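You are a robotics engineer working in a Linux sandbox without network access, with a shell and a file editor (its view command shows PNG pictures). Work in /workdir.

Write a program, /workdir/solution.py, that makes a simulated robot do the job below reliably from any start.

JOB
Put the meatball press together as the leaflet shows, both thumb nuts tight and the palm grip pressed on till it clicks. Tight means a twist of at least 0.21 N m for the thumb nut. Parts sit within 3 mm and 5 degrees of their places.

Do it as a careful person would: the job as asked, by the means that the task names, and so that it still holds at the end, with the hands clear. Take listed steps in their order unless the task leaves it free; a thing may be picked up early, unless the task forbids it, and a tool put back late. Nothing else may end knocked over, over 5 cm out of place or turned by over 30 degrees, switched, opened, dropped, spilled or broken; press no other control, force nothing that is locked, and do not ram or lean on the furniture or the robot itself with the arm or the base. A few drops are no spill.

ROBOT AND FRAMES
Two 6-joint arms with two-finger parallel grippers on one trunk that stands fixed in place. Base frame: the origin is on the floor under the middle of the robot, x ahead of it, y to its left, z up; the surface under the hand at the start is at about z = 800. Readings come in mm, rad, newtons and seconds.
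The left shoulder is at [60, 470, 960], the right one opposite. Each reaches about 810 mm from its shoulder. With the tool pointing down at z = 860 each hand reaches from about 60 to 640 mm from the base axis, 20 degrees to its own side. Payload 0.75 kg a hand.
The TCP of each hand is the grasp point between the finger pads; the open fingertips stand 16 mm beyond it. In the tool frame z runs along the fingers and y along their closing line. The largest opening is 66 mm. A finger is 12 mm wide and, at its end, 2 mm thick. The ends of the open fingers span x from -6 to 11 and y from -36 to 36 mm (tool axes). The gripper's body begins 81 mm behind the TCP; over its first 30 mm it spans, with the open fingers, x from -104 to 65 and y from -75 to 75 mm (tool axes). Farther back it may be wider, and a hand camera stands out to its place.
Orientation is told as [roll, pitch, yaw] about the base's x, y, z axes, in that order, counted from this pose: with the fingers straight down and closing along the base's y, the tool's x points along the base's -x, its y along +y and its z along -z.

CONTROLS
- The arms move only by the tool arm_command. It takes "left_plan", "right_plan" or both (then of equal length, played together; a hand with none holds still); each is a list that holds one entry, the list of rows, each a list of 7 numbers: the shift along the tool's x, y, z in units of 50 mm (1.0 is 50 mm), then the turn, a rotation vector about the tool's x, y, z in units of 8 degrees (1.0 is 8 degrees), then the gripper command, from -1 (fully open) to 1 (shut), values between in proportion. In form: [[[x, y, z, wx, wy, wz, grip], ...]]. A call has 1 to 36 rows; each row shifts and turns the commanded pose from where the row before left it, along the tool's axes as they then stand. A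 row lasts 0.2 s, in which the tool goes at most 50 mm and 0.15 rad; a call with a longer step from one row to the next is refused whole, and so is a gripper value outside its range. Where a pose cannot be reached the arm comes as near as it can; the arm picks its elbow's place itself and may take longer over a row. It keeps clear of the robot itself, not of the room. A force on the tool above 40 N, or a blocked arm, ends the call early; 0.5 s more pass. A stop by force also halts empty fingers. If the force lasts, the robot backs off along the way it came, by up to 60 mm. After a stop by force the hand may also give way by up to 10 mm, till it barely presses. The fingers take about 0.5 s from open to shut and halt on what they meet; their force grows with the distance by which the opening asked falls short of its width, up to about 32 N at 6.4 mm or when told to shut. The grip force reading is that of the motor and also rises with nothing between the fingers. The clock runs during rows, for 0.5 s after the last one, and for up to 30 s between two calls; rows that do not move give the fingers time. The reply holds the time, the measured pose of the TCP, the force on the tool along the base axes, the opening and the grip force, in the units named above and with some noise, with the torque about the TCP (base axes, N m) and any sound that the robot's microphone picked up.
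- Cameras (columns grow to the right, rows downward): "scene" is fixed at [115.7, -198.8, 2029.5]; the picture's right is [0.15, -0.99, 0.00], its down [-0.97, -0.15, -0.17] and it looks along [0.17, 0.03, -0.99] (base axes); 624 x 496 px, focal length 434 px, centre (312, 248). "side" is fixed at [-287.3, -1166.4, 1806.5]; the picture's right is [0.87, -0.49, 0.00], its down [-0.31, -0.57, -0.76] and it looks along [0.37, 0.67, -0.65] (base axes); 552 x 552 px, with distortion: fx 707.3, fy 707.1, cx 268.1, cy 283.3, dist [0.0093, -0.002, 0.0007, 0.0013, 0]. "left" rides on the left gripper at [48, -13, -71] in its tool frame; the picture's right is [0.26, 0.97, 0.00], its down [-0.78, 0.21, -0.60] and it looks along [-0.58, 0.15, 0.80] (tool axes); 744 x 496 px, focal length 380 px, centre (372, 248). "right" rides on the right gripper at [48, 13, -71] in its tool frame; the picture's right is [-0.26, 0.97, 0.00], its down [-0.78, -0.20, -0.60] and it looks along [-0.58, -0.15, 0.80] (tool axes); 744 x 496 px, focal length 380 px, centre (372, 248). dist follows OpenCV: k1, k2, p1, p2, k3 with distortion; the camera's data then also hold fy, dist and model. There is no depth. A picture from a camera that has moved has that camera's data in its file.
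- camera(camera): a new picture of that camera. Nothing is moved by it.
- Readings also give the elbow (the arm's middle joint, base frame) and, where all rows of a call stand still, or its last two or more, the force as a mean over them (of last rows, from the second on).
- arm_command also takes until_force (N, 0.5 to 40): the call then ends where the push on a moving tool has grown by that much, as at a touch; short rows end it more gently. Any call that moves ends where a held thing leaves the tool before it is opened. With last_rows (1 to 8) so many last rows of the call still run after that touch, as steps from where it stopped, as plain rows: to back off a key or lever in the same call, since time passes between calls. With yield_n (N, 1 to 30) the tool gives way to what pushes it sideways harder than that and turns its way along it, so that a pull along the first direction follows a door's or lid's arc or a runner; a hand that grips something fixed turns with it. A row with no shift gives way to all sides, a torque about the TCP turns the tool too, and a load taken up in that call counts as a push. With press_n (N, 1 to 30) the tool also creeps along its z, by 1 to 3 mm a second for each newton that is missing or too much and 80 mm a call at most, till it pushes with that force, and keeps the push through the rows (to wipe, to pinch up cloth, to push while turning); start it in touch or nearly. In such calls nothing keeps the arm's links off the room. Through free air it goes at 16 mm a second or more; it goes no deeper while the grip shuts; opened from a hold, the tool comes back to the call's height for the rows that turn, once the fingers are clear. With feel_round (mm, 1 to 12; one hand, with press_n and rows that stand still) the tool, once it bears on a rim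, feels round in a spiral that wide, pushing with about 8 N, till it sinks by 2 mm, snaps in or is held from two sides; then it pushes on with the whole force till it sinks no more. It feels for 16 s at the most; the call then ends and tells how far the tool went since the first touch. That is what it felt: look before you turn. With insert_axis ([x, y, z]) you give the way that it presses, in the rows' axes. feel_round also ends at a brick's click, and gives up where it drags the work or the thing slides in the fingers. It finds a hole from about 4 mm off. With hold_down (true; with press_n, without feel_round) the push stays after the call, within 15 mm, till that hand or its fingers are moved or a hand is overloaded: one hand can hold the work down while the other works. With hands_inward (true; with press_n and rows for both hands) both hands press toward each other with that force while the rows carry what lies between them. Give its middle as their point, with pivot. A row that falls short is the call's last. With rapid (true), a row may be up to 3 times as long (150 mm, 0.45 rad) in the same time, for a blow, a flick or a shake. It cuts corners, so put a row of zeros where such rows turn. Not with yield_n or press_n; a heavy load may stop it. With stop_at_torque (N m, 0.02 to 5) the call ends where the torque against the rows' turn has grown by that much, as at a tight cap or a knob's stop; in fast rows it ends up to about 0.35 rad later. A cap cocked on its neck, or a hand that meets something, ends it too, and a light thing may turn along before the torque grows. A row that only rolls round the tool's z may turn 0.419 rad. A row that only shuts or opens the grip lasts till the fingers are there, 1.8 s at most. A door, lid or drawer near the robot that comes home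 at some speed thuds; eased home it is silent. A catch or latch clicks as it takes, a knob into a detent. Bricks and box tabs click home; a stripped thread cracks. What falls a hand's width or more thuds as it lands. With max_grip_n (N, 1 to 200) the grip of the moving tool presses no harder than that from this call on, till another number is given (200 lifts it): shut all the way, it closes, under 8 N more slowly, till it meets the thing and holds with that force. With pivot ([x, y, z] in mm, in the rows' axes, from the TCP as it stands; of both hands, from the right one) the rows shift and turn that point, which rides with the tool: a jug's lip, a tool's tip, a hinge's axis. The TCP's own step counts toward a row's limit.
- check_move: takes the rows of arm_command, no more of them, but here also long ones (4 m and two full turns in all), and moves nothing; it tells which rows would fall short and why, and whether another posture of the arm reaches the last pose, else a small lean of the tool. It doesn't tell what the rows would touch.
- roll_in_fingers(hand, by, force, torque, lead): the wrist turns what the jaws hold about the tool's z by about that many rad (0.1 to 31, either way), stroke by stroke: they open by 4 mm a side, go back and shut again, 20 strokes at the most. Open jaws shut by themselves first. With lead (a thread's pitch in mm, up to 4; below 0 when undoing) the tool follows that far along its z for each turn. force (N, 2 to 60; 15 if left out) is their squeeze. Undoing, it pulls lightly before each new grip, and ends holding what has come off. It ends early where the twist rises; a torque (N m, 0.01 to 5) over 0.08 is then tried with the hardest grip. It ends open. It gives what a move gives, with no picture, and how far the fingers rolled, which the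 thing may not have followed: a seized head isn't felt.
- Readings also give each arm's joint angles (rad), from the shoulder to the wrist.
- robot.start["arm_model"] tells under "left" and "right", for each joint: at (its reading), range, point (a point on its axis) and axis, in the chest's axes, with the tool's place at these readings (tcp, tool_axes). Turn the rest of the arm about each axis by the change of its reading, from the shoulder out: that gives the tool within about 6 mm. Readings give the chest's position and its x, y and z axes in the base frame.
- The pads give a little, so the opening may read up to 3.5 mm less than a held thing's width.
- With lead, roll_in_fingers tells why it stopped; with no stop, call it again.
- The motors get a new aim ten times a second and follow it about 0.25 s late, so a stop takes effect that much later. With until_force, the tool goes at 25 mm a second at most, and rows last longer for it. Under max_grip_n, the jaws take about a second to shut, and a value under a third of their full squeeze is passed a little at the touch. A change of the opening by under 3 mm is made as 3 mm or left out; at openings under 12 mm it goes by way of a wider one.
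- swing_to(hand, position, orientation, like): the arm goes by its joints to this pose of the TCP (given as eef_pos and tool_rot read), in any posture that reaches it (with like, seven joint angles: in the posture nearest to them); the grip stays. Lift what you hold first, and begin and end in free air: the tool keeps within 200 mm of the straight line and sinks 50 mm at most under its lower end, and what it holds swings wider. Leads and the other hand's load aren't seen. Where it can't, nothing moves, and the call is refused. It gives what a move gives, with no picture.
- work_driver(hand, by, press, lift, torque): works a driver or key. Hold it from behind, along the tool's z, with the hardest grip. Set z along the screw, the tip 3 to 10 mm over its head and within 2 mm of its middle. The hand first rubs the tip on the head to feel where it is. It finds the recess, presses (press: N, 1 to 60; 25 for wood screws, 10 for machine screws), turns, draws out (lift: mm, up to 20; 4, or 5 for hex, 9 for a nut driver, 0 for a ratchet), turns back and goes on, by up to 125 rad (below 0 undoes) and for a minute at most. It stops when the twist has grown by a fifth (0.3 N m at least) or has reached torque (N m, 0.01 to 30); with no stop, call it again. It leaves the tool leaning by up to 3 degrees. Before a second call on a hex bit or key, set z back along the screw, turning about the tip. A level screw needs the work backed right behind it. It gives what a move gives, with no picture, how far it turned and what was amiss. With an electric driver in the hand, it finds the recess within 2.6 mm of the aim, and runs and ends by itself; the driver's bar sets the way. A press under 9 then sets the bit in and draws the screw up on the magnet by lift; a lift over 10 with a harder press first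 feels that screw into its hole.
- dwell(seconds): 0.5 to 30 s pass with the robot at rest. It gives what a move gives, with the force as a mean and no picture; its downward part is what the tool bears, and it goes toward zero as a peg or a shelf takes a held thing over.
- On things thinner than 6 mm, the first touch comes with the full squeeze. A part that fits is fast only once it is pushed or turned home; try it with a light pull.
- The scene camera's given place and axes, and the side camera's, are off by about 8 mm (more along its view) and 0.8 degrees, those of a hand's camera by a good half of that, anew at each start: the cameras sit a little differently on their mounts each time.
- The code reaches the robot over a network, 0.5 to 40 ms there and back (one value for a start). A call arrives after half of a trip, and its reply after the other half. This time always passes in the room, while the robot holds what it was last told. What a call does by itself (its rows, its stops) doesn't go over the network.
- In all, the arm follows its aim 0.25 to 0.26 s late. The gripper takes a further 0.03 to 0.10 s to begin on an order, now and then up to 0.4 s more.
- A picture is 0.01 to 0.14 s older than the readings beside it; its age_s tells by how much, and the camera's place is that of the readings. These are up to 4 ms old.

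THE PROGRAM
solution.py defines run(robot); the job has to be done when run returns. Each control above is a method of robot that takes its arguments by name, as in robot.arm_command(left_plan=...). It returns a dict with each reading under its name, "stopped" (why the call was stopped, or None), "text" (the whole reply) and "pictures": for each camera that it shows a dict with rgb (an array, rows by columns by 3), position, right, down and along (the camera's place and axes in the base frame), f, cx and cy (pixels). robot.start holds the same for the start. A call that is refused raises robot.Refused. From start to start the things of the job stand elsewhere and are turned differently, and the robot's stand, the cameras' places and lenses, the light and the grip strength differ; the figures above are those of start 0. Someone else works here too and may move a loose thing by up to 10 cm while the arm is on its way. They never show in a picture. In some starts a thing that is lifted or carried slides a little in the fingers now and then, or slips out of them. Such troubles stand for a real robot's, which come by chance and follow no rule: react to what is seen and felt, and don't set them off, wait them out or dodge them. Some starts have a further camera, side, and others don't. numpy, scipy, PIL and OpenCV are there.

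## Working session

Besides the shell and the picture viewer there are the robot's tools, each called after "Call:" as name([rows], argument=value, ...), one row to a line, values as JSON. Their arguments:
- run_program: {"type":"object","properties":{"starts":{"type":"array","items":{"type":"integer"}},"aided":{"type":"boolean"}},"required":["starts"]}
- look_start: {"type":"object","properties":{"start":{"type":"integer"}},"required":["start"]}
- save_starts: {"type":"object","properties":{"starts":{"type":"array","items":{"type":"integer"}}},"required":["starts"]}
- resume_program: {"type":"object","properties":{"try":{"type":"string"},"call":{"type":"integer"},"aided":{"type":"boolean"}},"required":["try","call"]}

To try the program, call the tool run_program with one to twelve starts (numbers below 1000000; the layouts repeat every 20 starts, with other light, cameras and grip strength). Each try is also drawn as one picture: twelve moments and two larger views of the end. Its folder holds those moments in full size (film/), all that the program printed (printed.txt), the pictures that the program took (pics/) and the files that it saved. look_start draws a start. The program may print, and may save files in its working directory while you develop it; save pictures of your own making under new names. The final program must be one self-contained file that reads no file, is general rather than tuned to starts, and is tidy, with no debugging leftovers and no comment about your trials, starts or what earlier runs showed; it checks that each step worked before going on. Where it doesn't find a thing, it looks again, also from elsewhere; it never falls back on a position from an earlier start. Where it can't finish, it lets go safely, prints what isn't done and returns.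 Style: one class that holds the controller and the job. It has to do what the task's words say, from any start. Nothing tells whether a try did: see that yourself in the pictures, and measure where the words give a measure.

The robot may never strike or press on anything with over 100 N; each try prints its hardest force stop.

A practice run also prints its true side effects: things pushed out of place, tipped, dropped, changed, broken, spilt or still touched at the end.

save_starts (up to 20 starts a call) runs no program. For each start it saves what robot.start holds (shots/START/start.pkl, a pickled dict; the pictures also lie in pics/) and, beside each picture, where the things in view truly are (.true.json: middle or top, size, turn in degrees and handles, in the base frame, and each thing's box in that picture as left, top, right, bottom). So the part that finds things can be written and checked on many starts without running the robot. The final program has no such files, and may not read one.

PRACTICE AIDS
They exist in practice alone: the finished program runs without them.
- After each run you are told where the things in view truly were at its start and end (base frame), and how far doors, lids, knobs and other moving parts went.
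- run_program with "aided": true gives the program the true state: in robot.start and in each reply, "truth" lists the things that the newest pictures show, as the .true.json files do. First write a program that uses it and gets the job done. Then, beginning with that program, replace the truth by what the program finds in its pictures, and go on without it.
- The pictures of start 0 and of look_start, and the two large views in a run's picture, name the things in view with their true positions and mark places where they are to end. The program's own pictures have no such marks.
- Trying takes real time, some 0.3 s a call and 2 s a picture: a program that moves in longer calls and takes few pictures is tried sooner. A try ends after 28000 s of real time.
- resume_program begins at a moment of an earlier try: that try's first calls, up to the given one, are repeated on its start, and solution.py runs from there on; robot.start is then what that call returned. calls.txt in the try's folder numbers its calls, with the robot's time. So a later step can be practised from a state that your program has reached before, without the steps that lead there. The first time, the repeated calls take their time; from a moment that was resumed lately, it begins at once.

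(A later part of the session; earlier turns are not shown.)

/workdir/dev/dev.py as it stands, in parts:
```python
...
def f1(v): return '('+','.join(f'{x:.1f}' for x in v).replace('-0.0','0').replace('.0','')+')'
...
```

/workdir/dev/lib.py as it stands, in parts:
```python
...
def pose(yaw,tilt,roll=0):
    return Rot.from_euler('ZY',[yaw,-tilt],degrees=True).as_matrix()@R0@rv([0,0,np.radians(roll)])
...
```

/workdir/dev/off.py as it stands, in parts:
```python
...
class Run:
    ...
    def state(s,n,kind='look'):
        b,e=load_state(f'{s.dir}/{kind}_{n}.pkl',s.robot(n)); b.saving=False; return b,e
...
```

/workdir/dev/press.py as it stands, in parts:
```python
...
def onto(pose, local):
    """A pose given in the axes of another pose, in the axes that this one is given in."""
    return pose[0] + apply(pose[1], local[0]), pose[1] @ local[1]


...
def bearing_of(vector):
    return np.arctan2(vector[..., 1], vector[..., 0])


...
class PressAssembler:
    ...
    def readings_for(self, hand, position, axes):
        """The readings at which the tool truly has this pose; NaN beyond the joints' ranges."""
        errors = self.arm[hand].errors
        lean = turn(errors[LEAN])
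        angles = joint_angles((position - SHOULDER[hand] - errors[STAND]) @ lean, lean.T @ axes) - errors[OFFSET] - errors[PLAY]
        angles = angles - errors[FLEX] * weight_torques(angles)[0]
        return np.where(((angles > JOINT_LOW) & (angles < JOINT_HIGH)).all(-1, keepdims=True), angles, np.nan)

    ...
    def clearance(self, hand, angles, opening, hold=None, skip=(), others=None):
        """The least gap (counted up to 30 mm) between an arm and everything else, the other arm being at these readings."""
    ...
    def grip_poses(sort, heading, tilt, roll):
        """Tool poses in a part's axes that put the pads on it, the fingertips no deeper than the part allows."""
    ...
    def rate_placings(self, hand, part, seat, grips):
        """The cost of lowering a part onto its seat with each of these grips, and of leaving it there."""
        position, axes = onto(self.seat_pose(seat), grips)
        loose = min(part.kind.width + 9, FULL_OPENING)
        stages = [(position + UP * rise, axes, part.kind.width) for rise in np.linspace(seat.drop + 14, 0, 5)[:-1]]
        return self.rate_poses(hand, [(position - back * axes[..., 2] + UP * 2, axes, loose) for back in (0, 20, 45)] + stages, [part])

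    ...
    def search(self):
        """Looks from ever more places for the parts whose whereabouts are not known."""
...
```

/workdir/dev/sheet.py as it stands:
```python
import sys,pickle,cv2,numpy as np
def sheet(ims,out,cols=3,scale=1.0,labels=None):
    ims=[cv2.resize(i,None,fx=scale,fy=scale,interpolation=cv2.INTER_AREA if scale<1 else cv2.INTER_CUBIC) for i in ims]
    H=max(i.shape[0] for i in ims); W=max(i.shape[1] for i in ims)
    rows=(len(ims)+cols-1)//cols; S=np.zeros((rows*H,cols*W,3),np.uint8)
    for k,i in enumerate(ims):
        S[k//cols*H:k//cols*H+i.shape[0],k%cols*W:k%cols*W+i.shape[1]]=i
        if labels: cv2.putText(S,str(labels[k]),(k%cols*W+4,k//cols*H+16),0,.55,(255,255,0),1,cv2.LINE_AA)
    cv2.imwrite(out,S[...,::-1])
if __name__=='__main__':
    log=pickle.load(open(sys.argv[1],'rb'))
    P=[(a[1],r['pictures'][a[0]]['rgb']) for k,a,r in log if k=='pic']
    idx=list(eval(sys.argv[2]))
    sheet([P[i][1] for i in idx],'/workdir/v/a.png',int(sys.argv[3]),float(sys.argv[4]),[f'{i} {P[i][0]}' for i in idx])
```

```bash
cd /workdir/dev; cat > tr.py <<'E'
import sys,re,glob,os
d=glob.glob(f'/workdir/runs/{sys.argv[1]}*')[0]; f=d+'/trace.txt' if os.path.exists(d+'/trace.txt') else d+'/printed.txt'
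a,b=int(sys.argv[2]),int(sys.argv[3]); n=0
for l in open(f):
    m=re.search(r'#(\d+)',l); n=int(m.group(1)) if m else n
    if a<=n<=b: print(l.rstrip()[:170])
E
python3 tr.py 029_start0 145 182 | head -24; echo; python3 tr.py 029_start1 139 185;  echo; python3 tr.py 029_start3 169 300; python3 tr.py 029_start8 170 198
```

```text
  #145 l B49/59/s1 66/33/s1 at(0.7,-62.6,46.4) e(0.7,0.4,0.4) t0/0
== cradle plate left (-10,40,180) y0 cost 9.8 #145 t285 real 452
  #149 l B91/19/s0 88/109/s2 at(115.5,171.9,13.1) e(0.5,-0.1,1.1) t9/9
  #151 l B- 82/76/s5 at(115.5,172.1,13.1) e(0.5,0.1,1.1) t9/9
  #160 l B72/8/s0 78/69/s2 at(114.4,176.8,49.6) e(0.4,0.8,1.6) t10/10
  #165 r B42/94/s2 59/47/s1 at(-0.6,0.9,199.8) e(0.4,0.9,0.8) t1/1
  #166 l B91/38/s1 54/49/s8 at(-1.1,-0.2,200.1) e(-0.1,-0.2,1.1) t1/1
  #170 wiggle 1.2 to 173: 174.9 F(4.5,-13,-1.9) w54.2
  #171 r B47/91/s1 61/41/s0 at(-0.5,0.4,182) e(-0.5,0.4,0) t1/1
  #172 l B73/41/s4 55/44/s2 at(-0.7,0.3,182.2) e(-0.7,0.3,0.2) t1/1
  #173 STOPPED stopped in row 8 (left hand): the force on the tool passed its limit at 52 N (the readings are from after the stop); the commanded pose is now the measured
  #174 STOPPED stopped in row 8 (left hand): the force on the tool passed its limit at 49 N (the readings are from after the stop); the commanded pose is now the measured
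  #174 wiggle 1.2 to 68: 169.4 F(-2,5.8,0) w54.2
  #175 STOPPED stopped in row 8 (left hand): the force on the tool passed its limit at 48 N (the readings are from after the stop); the commanded pose is now the measured
  #175 wiggle 2.5 to 68: 169.5 F(-3.6,8,-0.6) w54.2
Trouble: the cradle plate sticks above its seat
  #179 l B67/9/s0 86/76/s9 at(112.4,171.2,50.3) e(1.4,0.2,1.3) t16/16
Traceback (most recent call last):
  File "/workdir/dev/press.py", line 1510, in attempt
    return action(*arguments)
  File "/workdir/dev/dev.py", line 61, in fit_part
    s.save(f'state_{s.robot.n}.pkl'); super().fit_part(seats)
                                      ~~~~~~~~~~~~~~~~^^^^^^^
  File "/workdir/dev/press.py", line 1489, in fit_part

  #139 l B71/70/s8 84/42/s1 at(-0.6,61.5,46.1) e(-0.6,0.5,0.1) t0/0
== cradle plate left (5,45,0) y0 cost 4.5 #139 t273 real 441
  #142 l B- 89/104/s1 at(61.1,205.1,16.2) e(-0.9,0.1,1.2) t0/0
  #145 l B- 79/77/s2 at(61.1,205.1,16.2) e(-0.9,0.1,1.2) t0/0
  #150 l B- 64/62/s0 at(59.9,207.3,58.4) e(-1.1,0.3,0.4) t0/0
  #154 r B47/99/s3 24/17/s2! at(0.9,0.4,200.5) e(-1.1,-0.6,0.5) t0/0
  #155 l B48/16/s0 69/67/s0 at(1.2,0.4,200.7) e(-0.8,-0.6,0.7) t0/0
  #159 r B46/98/s1 25/17/s3! at(0.2,-0.3,200.4) e(-0.8,-0.3,1.4) t0/0
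  #160 l B43/15/s0 70/68/s0 at(0.2,-0.3,200.5) e(-0.8,-0.3,1.5) t0/0
  #161 wiggle 1.2 to 173: 188.0 F(3.1,-9.4,7.9) w55.2
  #162 wiggle 2.5 to 173: 188.0 F(4.5,-10.8,9) w55.2
  #163 r B49/93/s0 28/20/s1 at(2.1,-2.7,195.1) e(0.1,0.3,1.1) t0/0
  #164 l B44/15/s0 66/65/s4 at(2,-2.8,195.2) e(0,0.2,1.2) t0/0
  #166 r B47/102/s0 26/17/s0! at(2.8,-4.1,204.4) e(-0.2,0.9,0.4) t0/0
  #167 l B44/15/s0 71/70/s0 at(2.7,-4,204.4) e(-0.3,1,0.4) t0/0
  #170 r B47/97/s0 27/19/s0 at(0.7,-0.1,200.3) e(0.7,0.9,0.3) t1/0
  #171 l B47/15/s0 64/63/s2 at(0.5,-0.2,200.3) e(0.5,0.8,0.3) t0/0
  #172 wiggle 1.2 to 173: 177.1 F(5.3,-10.3,-0.5) w55.2
  #173 r B48/85/s1 38/27/s0 at(-1,0.5,185) e(0,0.5,1) t1/1
  #174 l B41/25/s1 62/53/s4 at(-1,0.1,184.5) e(0,0.1,0.5) t1/1
  #175 STOPPED stopped in row 9 (left hand): the force on the tool passed its limit at 49 N (the readings are from after the stop); the commanded pose is now the measured
  #176 STOPPED stopped in row 9 (left hand): the force on the tool passed its limit at 47 N (the readings are from after the stop); the commanded pose is now the measured
  #176 wiggle 1.2 to 68: 169.4 F(-3.5,5.1,-0.4) w55.2
  #177 STOPPED stopped in row 9 (left hand): the force on the tool passed its limit at 44 N (the readings are from after the stop); the commanded pose is now the measured
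  #177 wiggle 2.5 to 68: 169.4 F(-6.2,8.5,-0.1) w55.2
Trouble: the cradle plate sticks above its seat
  #181 l B- 54/55/s7 at(57.4,205.2,49.7) e(-0.6,0.2,0.7) t8/8
== cradle plate left (5,45,0) y0 cost 4.5 #185 t355 real 577

  #169 l B40/27/s2 67/61/s8 at(-0.5,-0.5,81.1) e(-0.5,-0.5,2.1) t0/0
== brass die right (60,35,0) y0 cost 2.9 #169 t326 real 501
  #172 r B77/15/s1 38/41/s1 at(65.3,-150.5,14.1) e(0.3,-0.5,1.1) t2/0
  #174 r B86/6/s0 32/34/s1 at(65.3,-150.2,14) e(0.3,-0.2,1) t2/0
  #178 r B84/19/s0 44/40/s1 at(62.4,-152.3,50.1) e(-0.6,-1.3,2.1) t2/2
  #183 l B54/70/s1 41/17/s0 at(0.8,-2.1,107.5) e(-0.2,-0.1,1.5) t1/0
  #184 r B41/27/s2 34/32/s2 at(0.6,-1.9,107.4) e(-0.4,0.1,1.4) t2/0
  #193 l B56/72/s1 34/15/s1 at(-0.2,-0.3,106.9) e(-0.2,-0.3,1.9) t2/1
  #194 r B42/28/s0 40/37/s1 at(-0.2,-0.3,106.9) e(-0.2,-0.3,1.9) t2/1
  #195 wiggle 1.2 to 76: 81.5 F(6.2,8.6,-0.1) w38.4
  #196 l B48/71/s1 33/7/s0! at(0.4,0.5,95) e(0.4,-0.5,2) t1/0
  #197 r B48/25/s2 37/26/s1 at(-0.1,1.1,94.5) e(-0.1,0.1,1.5) t1/0
  #197 release at 81.0 F(6.2,8.6,-0.1) w38.4
  #201 l B50/94/s0 24/12/s2! at(0,0,93.5) e(-1,-2,0.5) t0/0
  #202 r B39/33/s2 41/34/s8 at(-0.5,1.7,95.1) e(-1.5,-0.3,2.1) t1/0
== seal ring right (90,20,180) y0 cost 20.7 #202 t378 real 577
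  #205 r B- 93/62/s0 at(50.7,-235.1,11.3) e(0.7,-0.1,1.3) t0/0
  #207 r B- 89/53/s1 at(50.8,-235.2,11.2) e(0.8,-0.2,1.2) t0/0
  #211 r B- 83/41/s2 at(49.9,-231.5,55.6) e(0.9,-0.5,0.6) t0/1 barrel:0/0/s0!
Trouble: the seal ring cannot be fitted as it lies in the fingers
  #213 r B- 83/41/s0 at(50.7,-233.9,47.6) e(0.7,0.1,0.6) t0/1 barrel:0/0/s0!
== seal ring right (-80,20,180) y0 cost 20.5 #219 t409 real 608
  #222 r B62/12/s2 83/54/s1 at(52,-235.7,10.8) e(1,-0.7,0.8) t0/0
  #225 r B- 72/45/s3 at(52.1,-235.6,10.5) e(1.1,-0.6,0.5) t0/0
  #236 r B- 84/39/s3 at(53.3,-235.4,57.6) e(0.3,-0.4,-0.4) t7/5 plunger:5/1/s0!
  #240 l B40/34/s2 48/24/s4 at(-2.3,1.2,121.2) e(-0.3,-0.8,1.2) t5/5
  #241 r B53/81/s3 73/34/s2 at(-2.1,2.1,121.2) e(-0.1,0.1,1.2) t5/5 brass die:19/12/s3!
  #244 l B39/32/s1 47/25/s1 at(0.5,0.7,115.2) e(0.5,-1.3,1.2) t1/1 brass die:20/11/s1!
  #245 r B57/86/s4 78/37/s2 at(0.5,1.6,115) e(0.5,-0.4,1) t1/1
  #246 wiggle 1.2 to 102: 101.9 F(2.5,3.3,-2.1) w3.4
  #247 l B38/32/s0 66/29/s1 at(0.4,1.8,105.1) e(0.4,-0.2,1.1) t1/1 brass die:24/9/s1!
  #248 r B59/80/s2 68/24/s2 at(0.2,2.2,105) e(0.2,0.2,1) t1/1 brass die:21/12/s2!
  #248 release at 102.4 F(2.5,3.3,-2.1) w3.4
  #252 l B38/42/s0 6/2/s1! at(0,0,97.6) e(-1,2,-0.4) t0/38 brass die:4/2/s0!
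  #253 r B47/92/s3 26/11/s0 at(-0.3,0.1,97.3) e(-1.3,2.1,-0.7) t0/38 thumb nut:14/9/s1! brass die:10/9/s0!
== barrel right (-80,45,0) y0 cost 2.8 #253 t462 real 685
  #257 r B- 55/46/s5 at(75.9,-325.3,29.4) e(-0.1,0.7,0.4) t1/0
  #260 r B- 48/38/s5 at(75.9,-325.7,29.2) e(-0.1,0.3,0.2) t1/0
  #265 r B- 47/36/s5 at(73.5,-330.8,70.7) e(-0.5,-4.8,-0.3) t2/0
  #269 l B55/84/s1 14/3/s1! at(0.9,2.5,146.2) e(4.9,-0.5,0.2) t0/2 seal ring:6/2/s1! brass die:9/3/s1!
  #270 r B41/34/s2 50/39/s1 at(3.2,2.4,145.6) e(7.2,-0.6,-0.4) t0/2
  #275 l B54/86/s1 11/2/s0! at(-0.2,1.7,142.8) e(6.8,-1.3,-0.2) t0/2 seal ring:4/2/s0! brass die:4/1/s0!
  #276 r B41/34/s1 50/40/s0 at(1.3,1.8,142.8) e(8.3,-1.2,-0.2) t0/2
  #285 wiggle 1.2 to 96: 107.9 F(4.5,7.6,3.6) w46.5
  #286 wiggle 2.5 to 96: 107.6 F(8.2,12.4,1.7) w46.5
  #287 l B53/87/s1 10/3/s0! at(1.9,2,136.6) e(7.9,-1,-0.4) t1/3 seal ring:6/2/s1!
  #288 r B39/30/s1 51/40/s0 at(2.5,2.2,136.6) e(8.5,-0.8,-0.4) t2/3 seal ring:21/6/s5!
  #290 l B54/86/s1 17/5/s1! at(2.7,1.8,142.7) e(8.7,-1.2,-0.3) t2/3 seal ring:6/2/s1! brass die:10/3/s3!
  #291 r B39/32/s1 50/40/s0 at(2.6,2,142.8) e(8.6,-1,-0.2) t2/3
  #295 l B51/82/s0 15/4/s1! at(0,2,142.3) e(9,-1,-0.7) t0/1 seal ring:8/3/s1! brass die:6/2/s0!
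  #296 r B41/34/s1 50/39/s0 at(0.4,1.9,141.9) e(9.4,-1.1,-1.1) t0/1
  #297 wiggle 1.2 to 96: 107.4 F(0.1,0.4,1.4) w46.5
  #298 wiggle 2.5 to 96: 107.3 F(8.1,11.6,2) w46.5
  #299 l B54/87/s1 13/3/s1! at(2.6,1.7,136.4) e(8.6,-1.3,-0.6) t1/4 seal ring:6/2/s1!
  #300 r B39/30/s1 52/40/s2 at(0,2.2,136.7) e(6,-0.8,-0.3) t2/4 seal ring:21/6/s3!
  #170 l B48/27/s3 91/84/s11 at(-0.9,-0.6,80.7) e(0.1,0.4,1.7) t0/0
== brass die right (140,40,0) y0 cost 3.2 #170 t320 real 486
  #173 r B47/86/s4 36/39/s0 at(49.3,-149.2,13.4) e(-0.7,0.8,0.4) t2/0
  #176 r B65/22/s0 31/32/s13 at(49.7,-149.6,13.6) e(-0.3,0.4,0.6) t1/0
  #178 STOPPED stopped in row 1 (right hand): the force on the tool passed its limit at 40 N (the readings are from after the stop); the commanded pose is now the measure
  #180 r B39/36/s3 44/41/s1 at(48.1,-151.6,52.1) e(0.1,0.4,1.1) t1/0
  #184 l B62/89/s2 51/27/s1 at(0.9,-4.6,115.3) e(-0.1,0.4,1.3) t2/2
  #185 r B44/28/s1 27/25/s4 at(0.6,-4.4,115.1) e(-0.4,0.6,1.1) t2/2
  #188 l B59/85/s2 45/23/s0 at(-1.2,-0.6,105.8) e(-0.2,0.4,1.8) t0/1
  #189 r B43/26/s1 38/35/s11 at(-1.5,-0.7,105.2) e(-0.5,0.3,1.2) t2/1
  #190 wiggle 1.2 to 76: 81.2 F(-1.4,-4.4,0.6) w37.8
  #191 l B62/89/s1 40/12/s1 at(-0.1,-0.2,95.1) e(-0.1,-0.2,1.1) t3/0
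  #192 r B42/21/s1 21/15/s1! at(-0.1,-0.1,95.1) e(-0.1,-0.1,1.1) t3/0
  #193 release at 81.2 F(0.9,5.8,6.7) w37.8
  #197 l B56/80/s0 39/22/s2 at(0.2,0.5,93.6) e(0.2,-0.5,0.6) t1/0
  #198 r B37/29/s3 27/22/s6 at(0.2,1.4,93.7) e(0.2,0.4,0.7) t2/0
== seal ring right (80,20,0) y0 cost 8.3 #198 t369 real 558
```

```bash
cd /workdir/dev; export OPENBLAS_NUM_THREADS=1; cat > calls.py <<'E'
from off import *
R=Run(sys.argv[1]); a,b=int(sys.argv[2]),int(sys.argv[3])
for n,k,arg,r in R.log:
    if a<=n<=b and k!='camera':
        h='left' if 'left_plan' in arg else 'right'; rows=np.array(arg[h+'_plan'][0])
        print(n,h[0],len(rows),f'{r["time"]:.1f}','p',f1(r[h+'_eef_pos']),'F',f1(r[h+'_force']),'M',r[h+'_moment'],'w',r[h+'_grip_width'],r[h+'_grip_force'],'sum',f1(rows[:,:3].sum(0)*50),'STOP' if r['stopped'] else '')
E
python3 calls.py 029_start8 174 180; python3 tr.py 029_start8 198 234; python3 tr.py 029_start1 258 303 | tail -9;  python3 calls.py 029_start3 244 252; python3 off.py 029_start3 '[245,247,248,252,253,269]' 200
```

```text
174 r 2 331.8 p (422.3,-157.7,880.9) F (-10,-5.2,1) M [0.1, -0.11, -0.12] w 52.1 0.1 sum (-0.4,1.3,3.2) 
175 r 8 334.0 p (397.8,-135.6,841.6) F (3.1,1.9,2.4) M [-0.1, 0.15, 0.18] w 52.1 0.0 sum (1,3.8,53.1) 
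177 r 2 335.1 p (399.1,-137.8,841.5) F (-8.1,-4.7,1.5) M [-0.07, -0.22, -0.04] w 52.1 0.1 sum (0.6,-2.5,-5.7) 
178 r 4 335.9 p (399.5,-137.3,844) F (4.6,2.5,-0.5) M [-0.13, 0.11, 0.13] w 37.8 29.6 sum (0,0,0) STOP
179 r 7 337.8 p (397.2,-138.1,882) F (1.2,1,-8.7) M [0.08, -0.21, -0.11] w 37.8 29.8 sum (-33.1,-6.2,-39.6) 
  #198 r B37/29/s3 27/22/s6 at(0.2,1.4,93.7) e(0.2,0.4,0.7) t2/0
== seal ring right (80,20,0) y0 cost 8.3 #198 t369 real 558
  #202 r B85/4/s0 65/61/s1 at(49.9,-235,10.1) e(-0.1,0,0.1) t1/0
  #204 r B- 60/46/s20 at(50,-235.3,10) e(0,-0.3,0) t1/0
  #207 r B77/30/s3 56/36/s16 at(49.8,-231.4,54.4) e(-0.2,-0.4,0.4) t5/6
  #211 l B35/45/s1 57/45/s2 at(1.2,1.6,116.8) e(-0.8,-0.4,1.8) t1/2
  #212 r B92/22/s0 52/33/s3 at(1.8,1.3,116.3) e(-0.2,0.3,2.3) t2/2 brass die:24/19/s1!
  #219 l B34/44/s1 45/36/s1 at(0,1.7,113.6) e(0,-0.3,0.6) t1/0
  #220 r B90/21/s1 47/30/s7 at(-0.5,2.1,114) e(-0.5,0.1,1) t1/0 brass die:19/14/s1!
  #226 wiggle 1.2 to 102: 106.5 F(6.5,9.2,1.4) w3.5
  #227 l B35/43/s1 52/41/s8 at(0.3,2.4,110.1) e(-0.7,0.4,1.1) t2/2 brass die:22/17/s3!
  #228 r B89/22/s0 43/27/s3 at(0.6,2.3,109.8) e(-0.4,0.3,0.8) t1/2 brass die:14/10/s1!
  #229 release at 105.8 F(9.4,11.5,1.5) w3.5
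  #233 l B35/44/s1 68/29/s2 at(0.8,0.4,98) e(0.8,-0.6,1) t0/0
  #234 r B48/39/s1 48/25/s4 at(0.3,0.6,98.2) e(0.3,-0.4,1.2) t1/0 brass die:23/19/s3!
== barrel right (-80,45,0) y0 cost 3.1 #234 t427 real 630
  #286 l B39/65/s2 49/24/s1 at(-2.2,-1.4,114.7) e(-0.2,-0.4,0.7) t0/1 brass die:19/11/s1!
  #287 r B47/57/s3 68/33/s4 at(-2.1,-0.8,114.5) e(-0.1,0.2,0.5) t1/1 plunger:21/10/s2! brass die:18/11/s3!
  #296 wiggle 1.2 to 102: 104.7 F(7.8,15.2,2.3) w4.5
  #297 l B39/66/s1 43/22/s5 at(-1.4,-1.1,108.2) e(-0.4,-1.1,1.2) t3/3
  #298 r B47/52/s3 55/26/s3 at(-1.3,-0.1,108.1) e(-0.3,-0.1,1.1) t3/3 plunger:22/9/s2! brass die:24/15/s1!
  #298 release at 105.5 F(7.8,15.2,2.3) w4.5
  #302 l B39/67/s7 56/22/s5 at(-0.1,-1.6,98.1) e(-0.1,-0.6,1.1) t1/0 brass die:18/10/s0!
  #303 r B42/76/s5 65/32/s1 at(-0.1,-1.9,97.7) e(-0.1,-0.9,0.7) t1/0 brass die:19/18/s0!
== barrel right (-10,35,0) y0 cost 3.2 #303 t535 real 833
246 r 22 457.7 p (486,-18.5,927.6) F (2.5,3.3,-2.1) M [-0.06, -0.07, -0.02] w 3.4 27.6 sum (-0.2,0.1,-3.3) 
249 r 2 459.0 p (486.2,-18.4,928.1) F (-1.8,-1.6,-4) M [0.16, 0.01, 0.02] w 3.4 27.2 sum (2.6,-1.4,-0.9) 
250 r 3 460.3 p (484.5,-16.8,929) F (-1.6,-2.1,-5.1) M [0.13, 0.03, 0.03] w 14.5 0.4 sum (0,0,0) 
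251 r 8 462.5 p (470,-24.1,971.1) F (5.9,8,-2.5) M [0.11, -0.19, 0.03] w 14.4 0.0 sum (-1.1,-2.9,-50) 
  #245 r B57/86/s4 78/37/s2 at(0.5,1.6,115) e(0.5,-0.4,1) t1/1
  #247 l B38/32/s0 66/29/s1 at(0.4,1.8,105.1) e(0.4,-0.2,1.1) t1/1 brass die:24/9/s1!
  #248 r B59/80/s2 68/24/s2 at(0.2,2.2,105) e(0.2,0.2,1) t1/1 brass die:21/12/s2!
  #252 l B38/42/s0 6/2/s1! at(0,0,97.6) e(-1,2,-0.4) t0/38 brass die:4/2/s0!
  #253 r B47/92/s3 26/11/s0 at(-0.3,0.1,97.3) e(-1.3,2.1,-0.7) t0/38 thumb nut:14/9/s1! brass die:10/9/s0!
  #269 l B55/84/s1 14/3/s1! at(0.9,2.5,146.2) e(4.9,-0.5,0.2) t0/2 seal ring:6/2/s1! brass die:9/3/s1!
```

View /workdir/v/a.png

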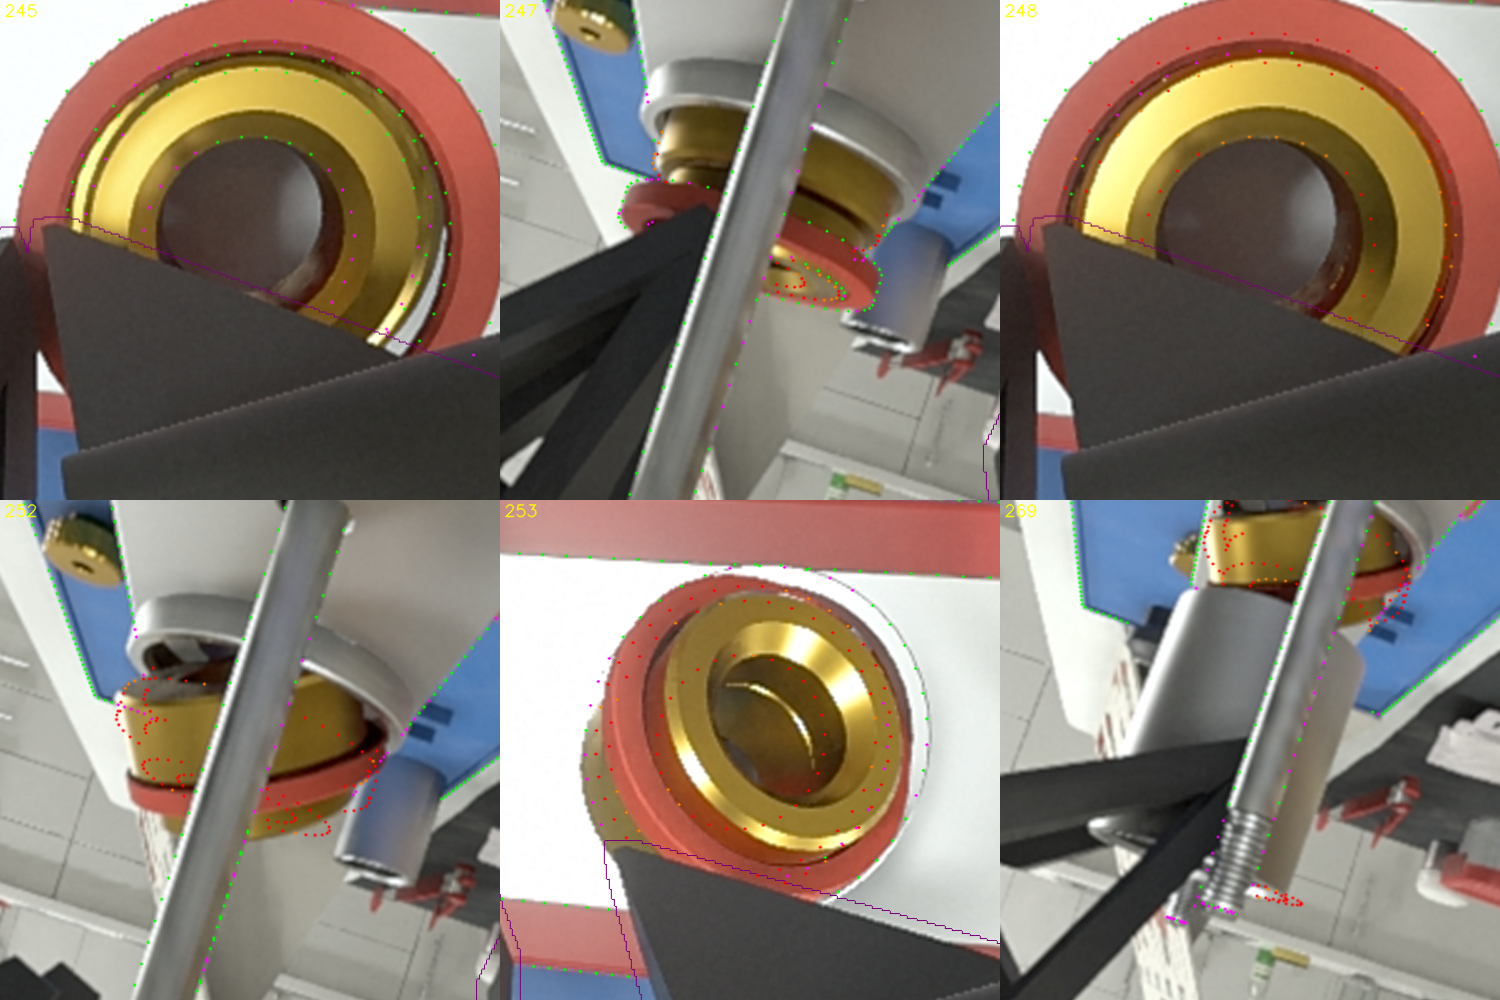

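```bash
cd /workdir/dev; export OPENBLAS_NUM_THREADS=1; cat > t1.py <<'E'
from off import *
R=Run('029_start8'); b,e=R.state(365,'state'); p=[p for p in b.parts if p.kind is BRIDGE][0]
print(f1((p.pose[0]-b.base.pose[0])@b.base.pose[1]),np.degrees(bearing_of(p.pose[1][:,0])),b.surveyed)
hs=np.radians([90,270]); 
for tilt in range(10,71,10):
    g=b.grip_poses(BRIDGE,hs,np.radians([tilt]*2),np.zeros(2)); P,A=onto(p.pose,g)
    for h in HANDS: print(tilt,h,[b.clearance(h,b.readings_for(h,P-k*A[...,2],A),44,skip=[p],others=()).round(1).tolist() for k in (0,50)],b.rate_placings(h,p,b.steps[8][0],g))
E
python3 t1.py; cp ../runs/029_start8/pics/$(ls ../runs/029_start8/pics | grep png | sort -n | tail -1) ../v/a.png
```

```text
(142.6,185.1,-8.7) 6.993408526802406 True
10 left [[-12.1, -12.2], [8.0, 12.6]] [inf 3.6]
10 right [[-100.0, -100.0], [-100.0, -100.0]] [inf inf]
20 left [[-17.4, -16.0], [-100.0, 14.3]] [inf 1.9]
20 right [[-100.0, -100.0], [-100.0, -100.0]] [1.9 inf]
30 left [[-100.0, -16.0], [-100.0, 15.6]] [inf 1.9]
30 right [[-100.0, -100.0], [-100.0, -100.0]] [1.9 inf]
40 left [[-100.0, -1.4], [-100.0, 0.1]] [inf  2.]
40 right [[-100.0, -100.0], [-100.0, -100.0]] [ 2. inf]
50 left [[-100.0, -14.6], [-100.0, -12.9]] [inf 2.3]
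50 right [[-100.0, -100.0], [-100.0, -100.0]] [2.3 inf]
60 left [[-100.0, -4.7], [-100.0, -27.3]] [inf 2.7]
60 right [[-100.0, -100.0], [-100.0, -100.0]] [2.7 inf]
70 left [[-100.0, -23.6], [-100.0, -6.6]] [inf 3.2]
70 right [[-100.0, -100.0], [-100.0, -100.0]] [3.2 inf]
```

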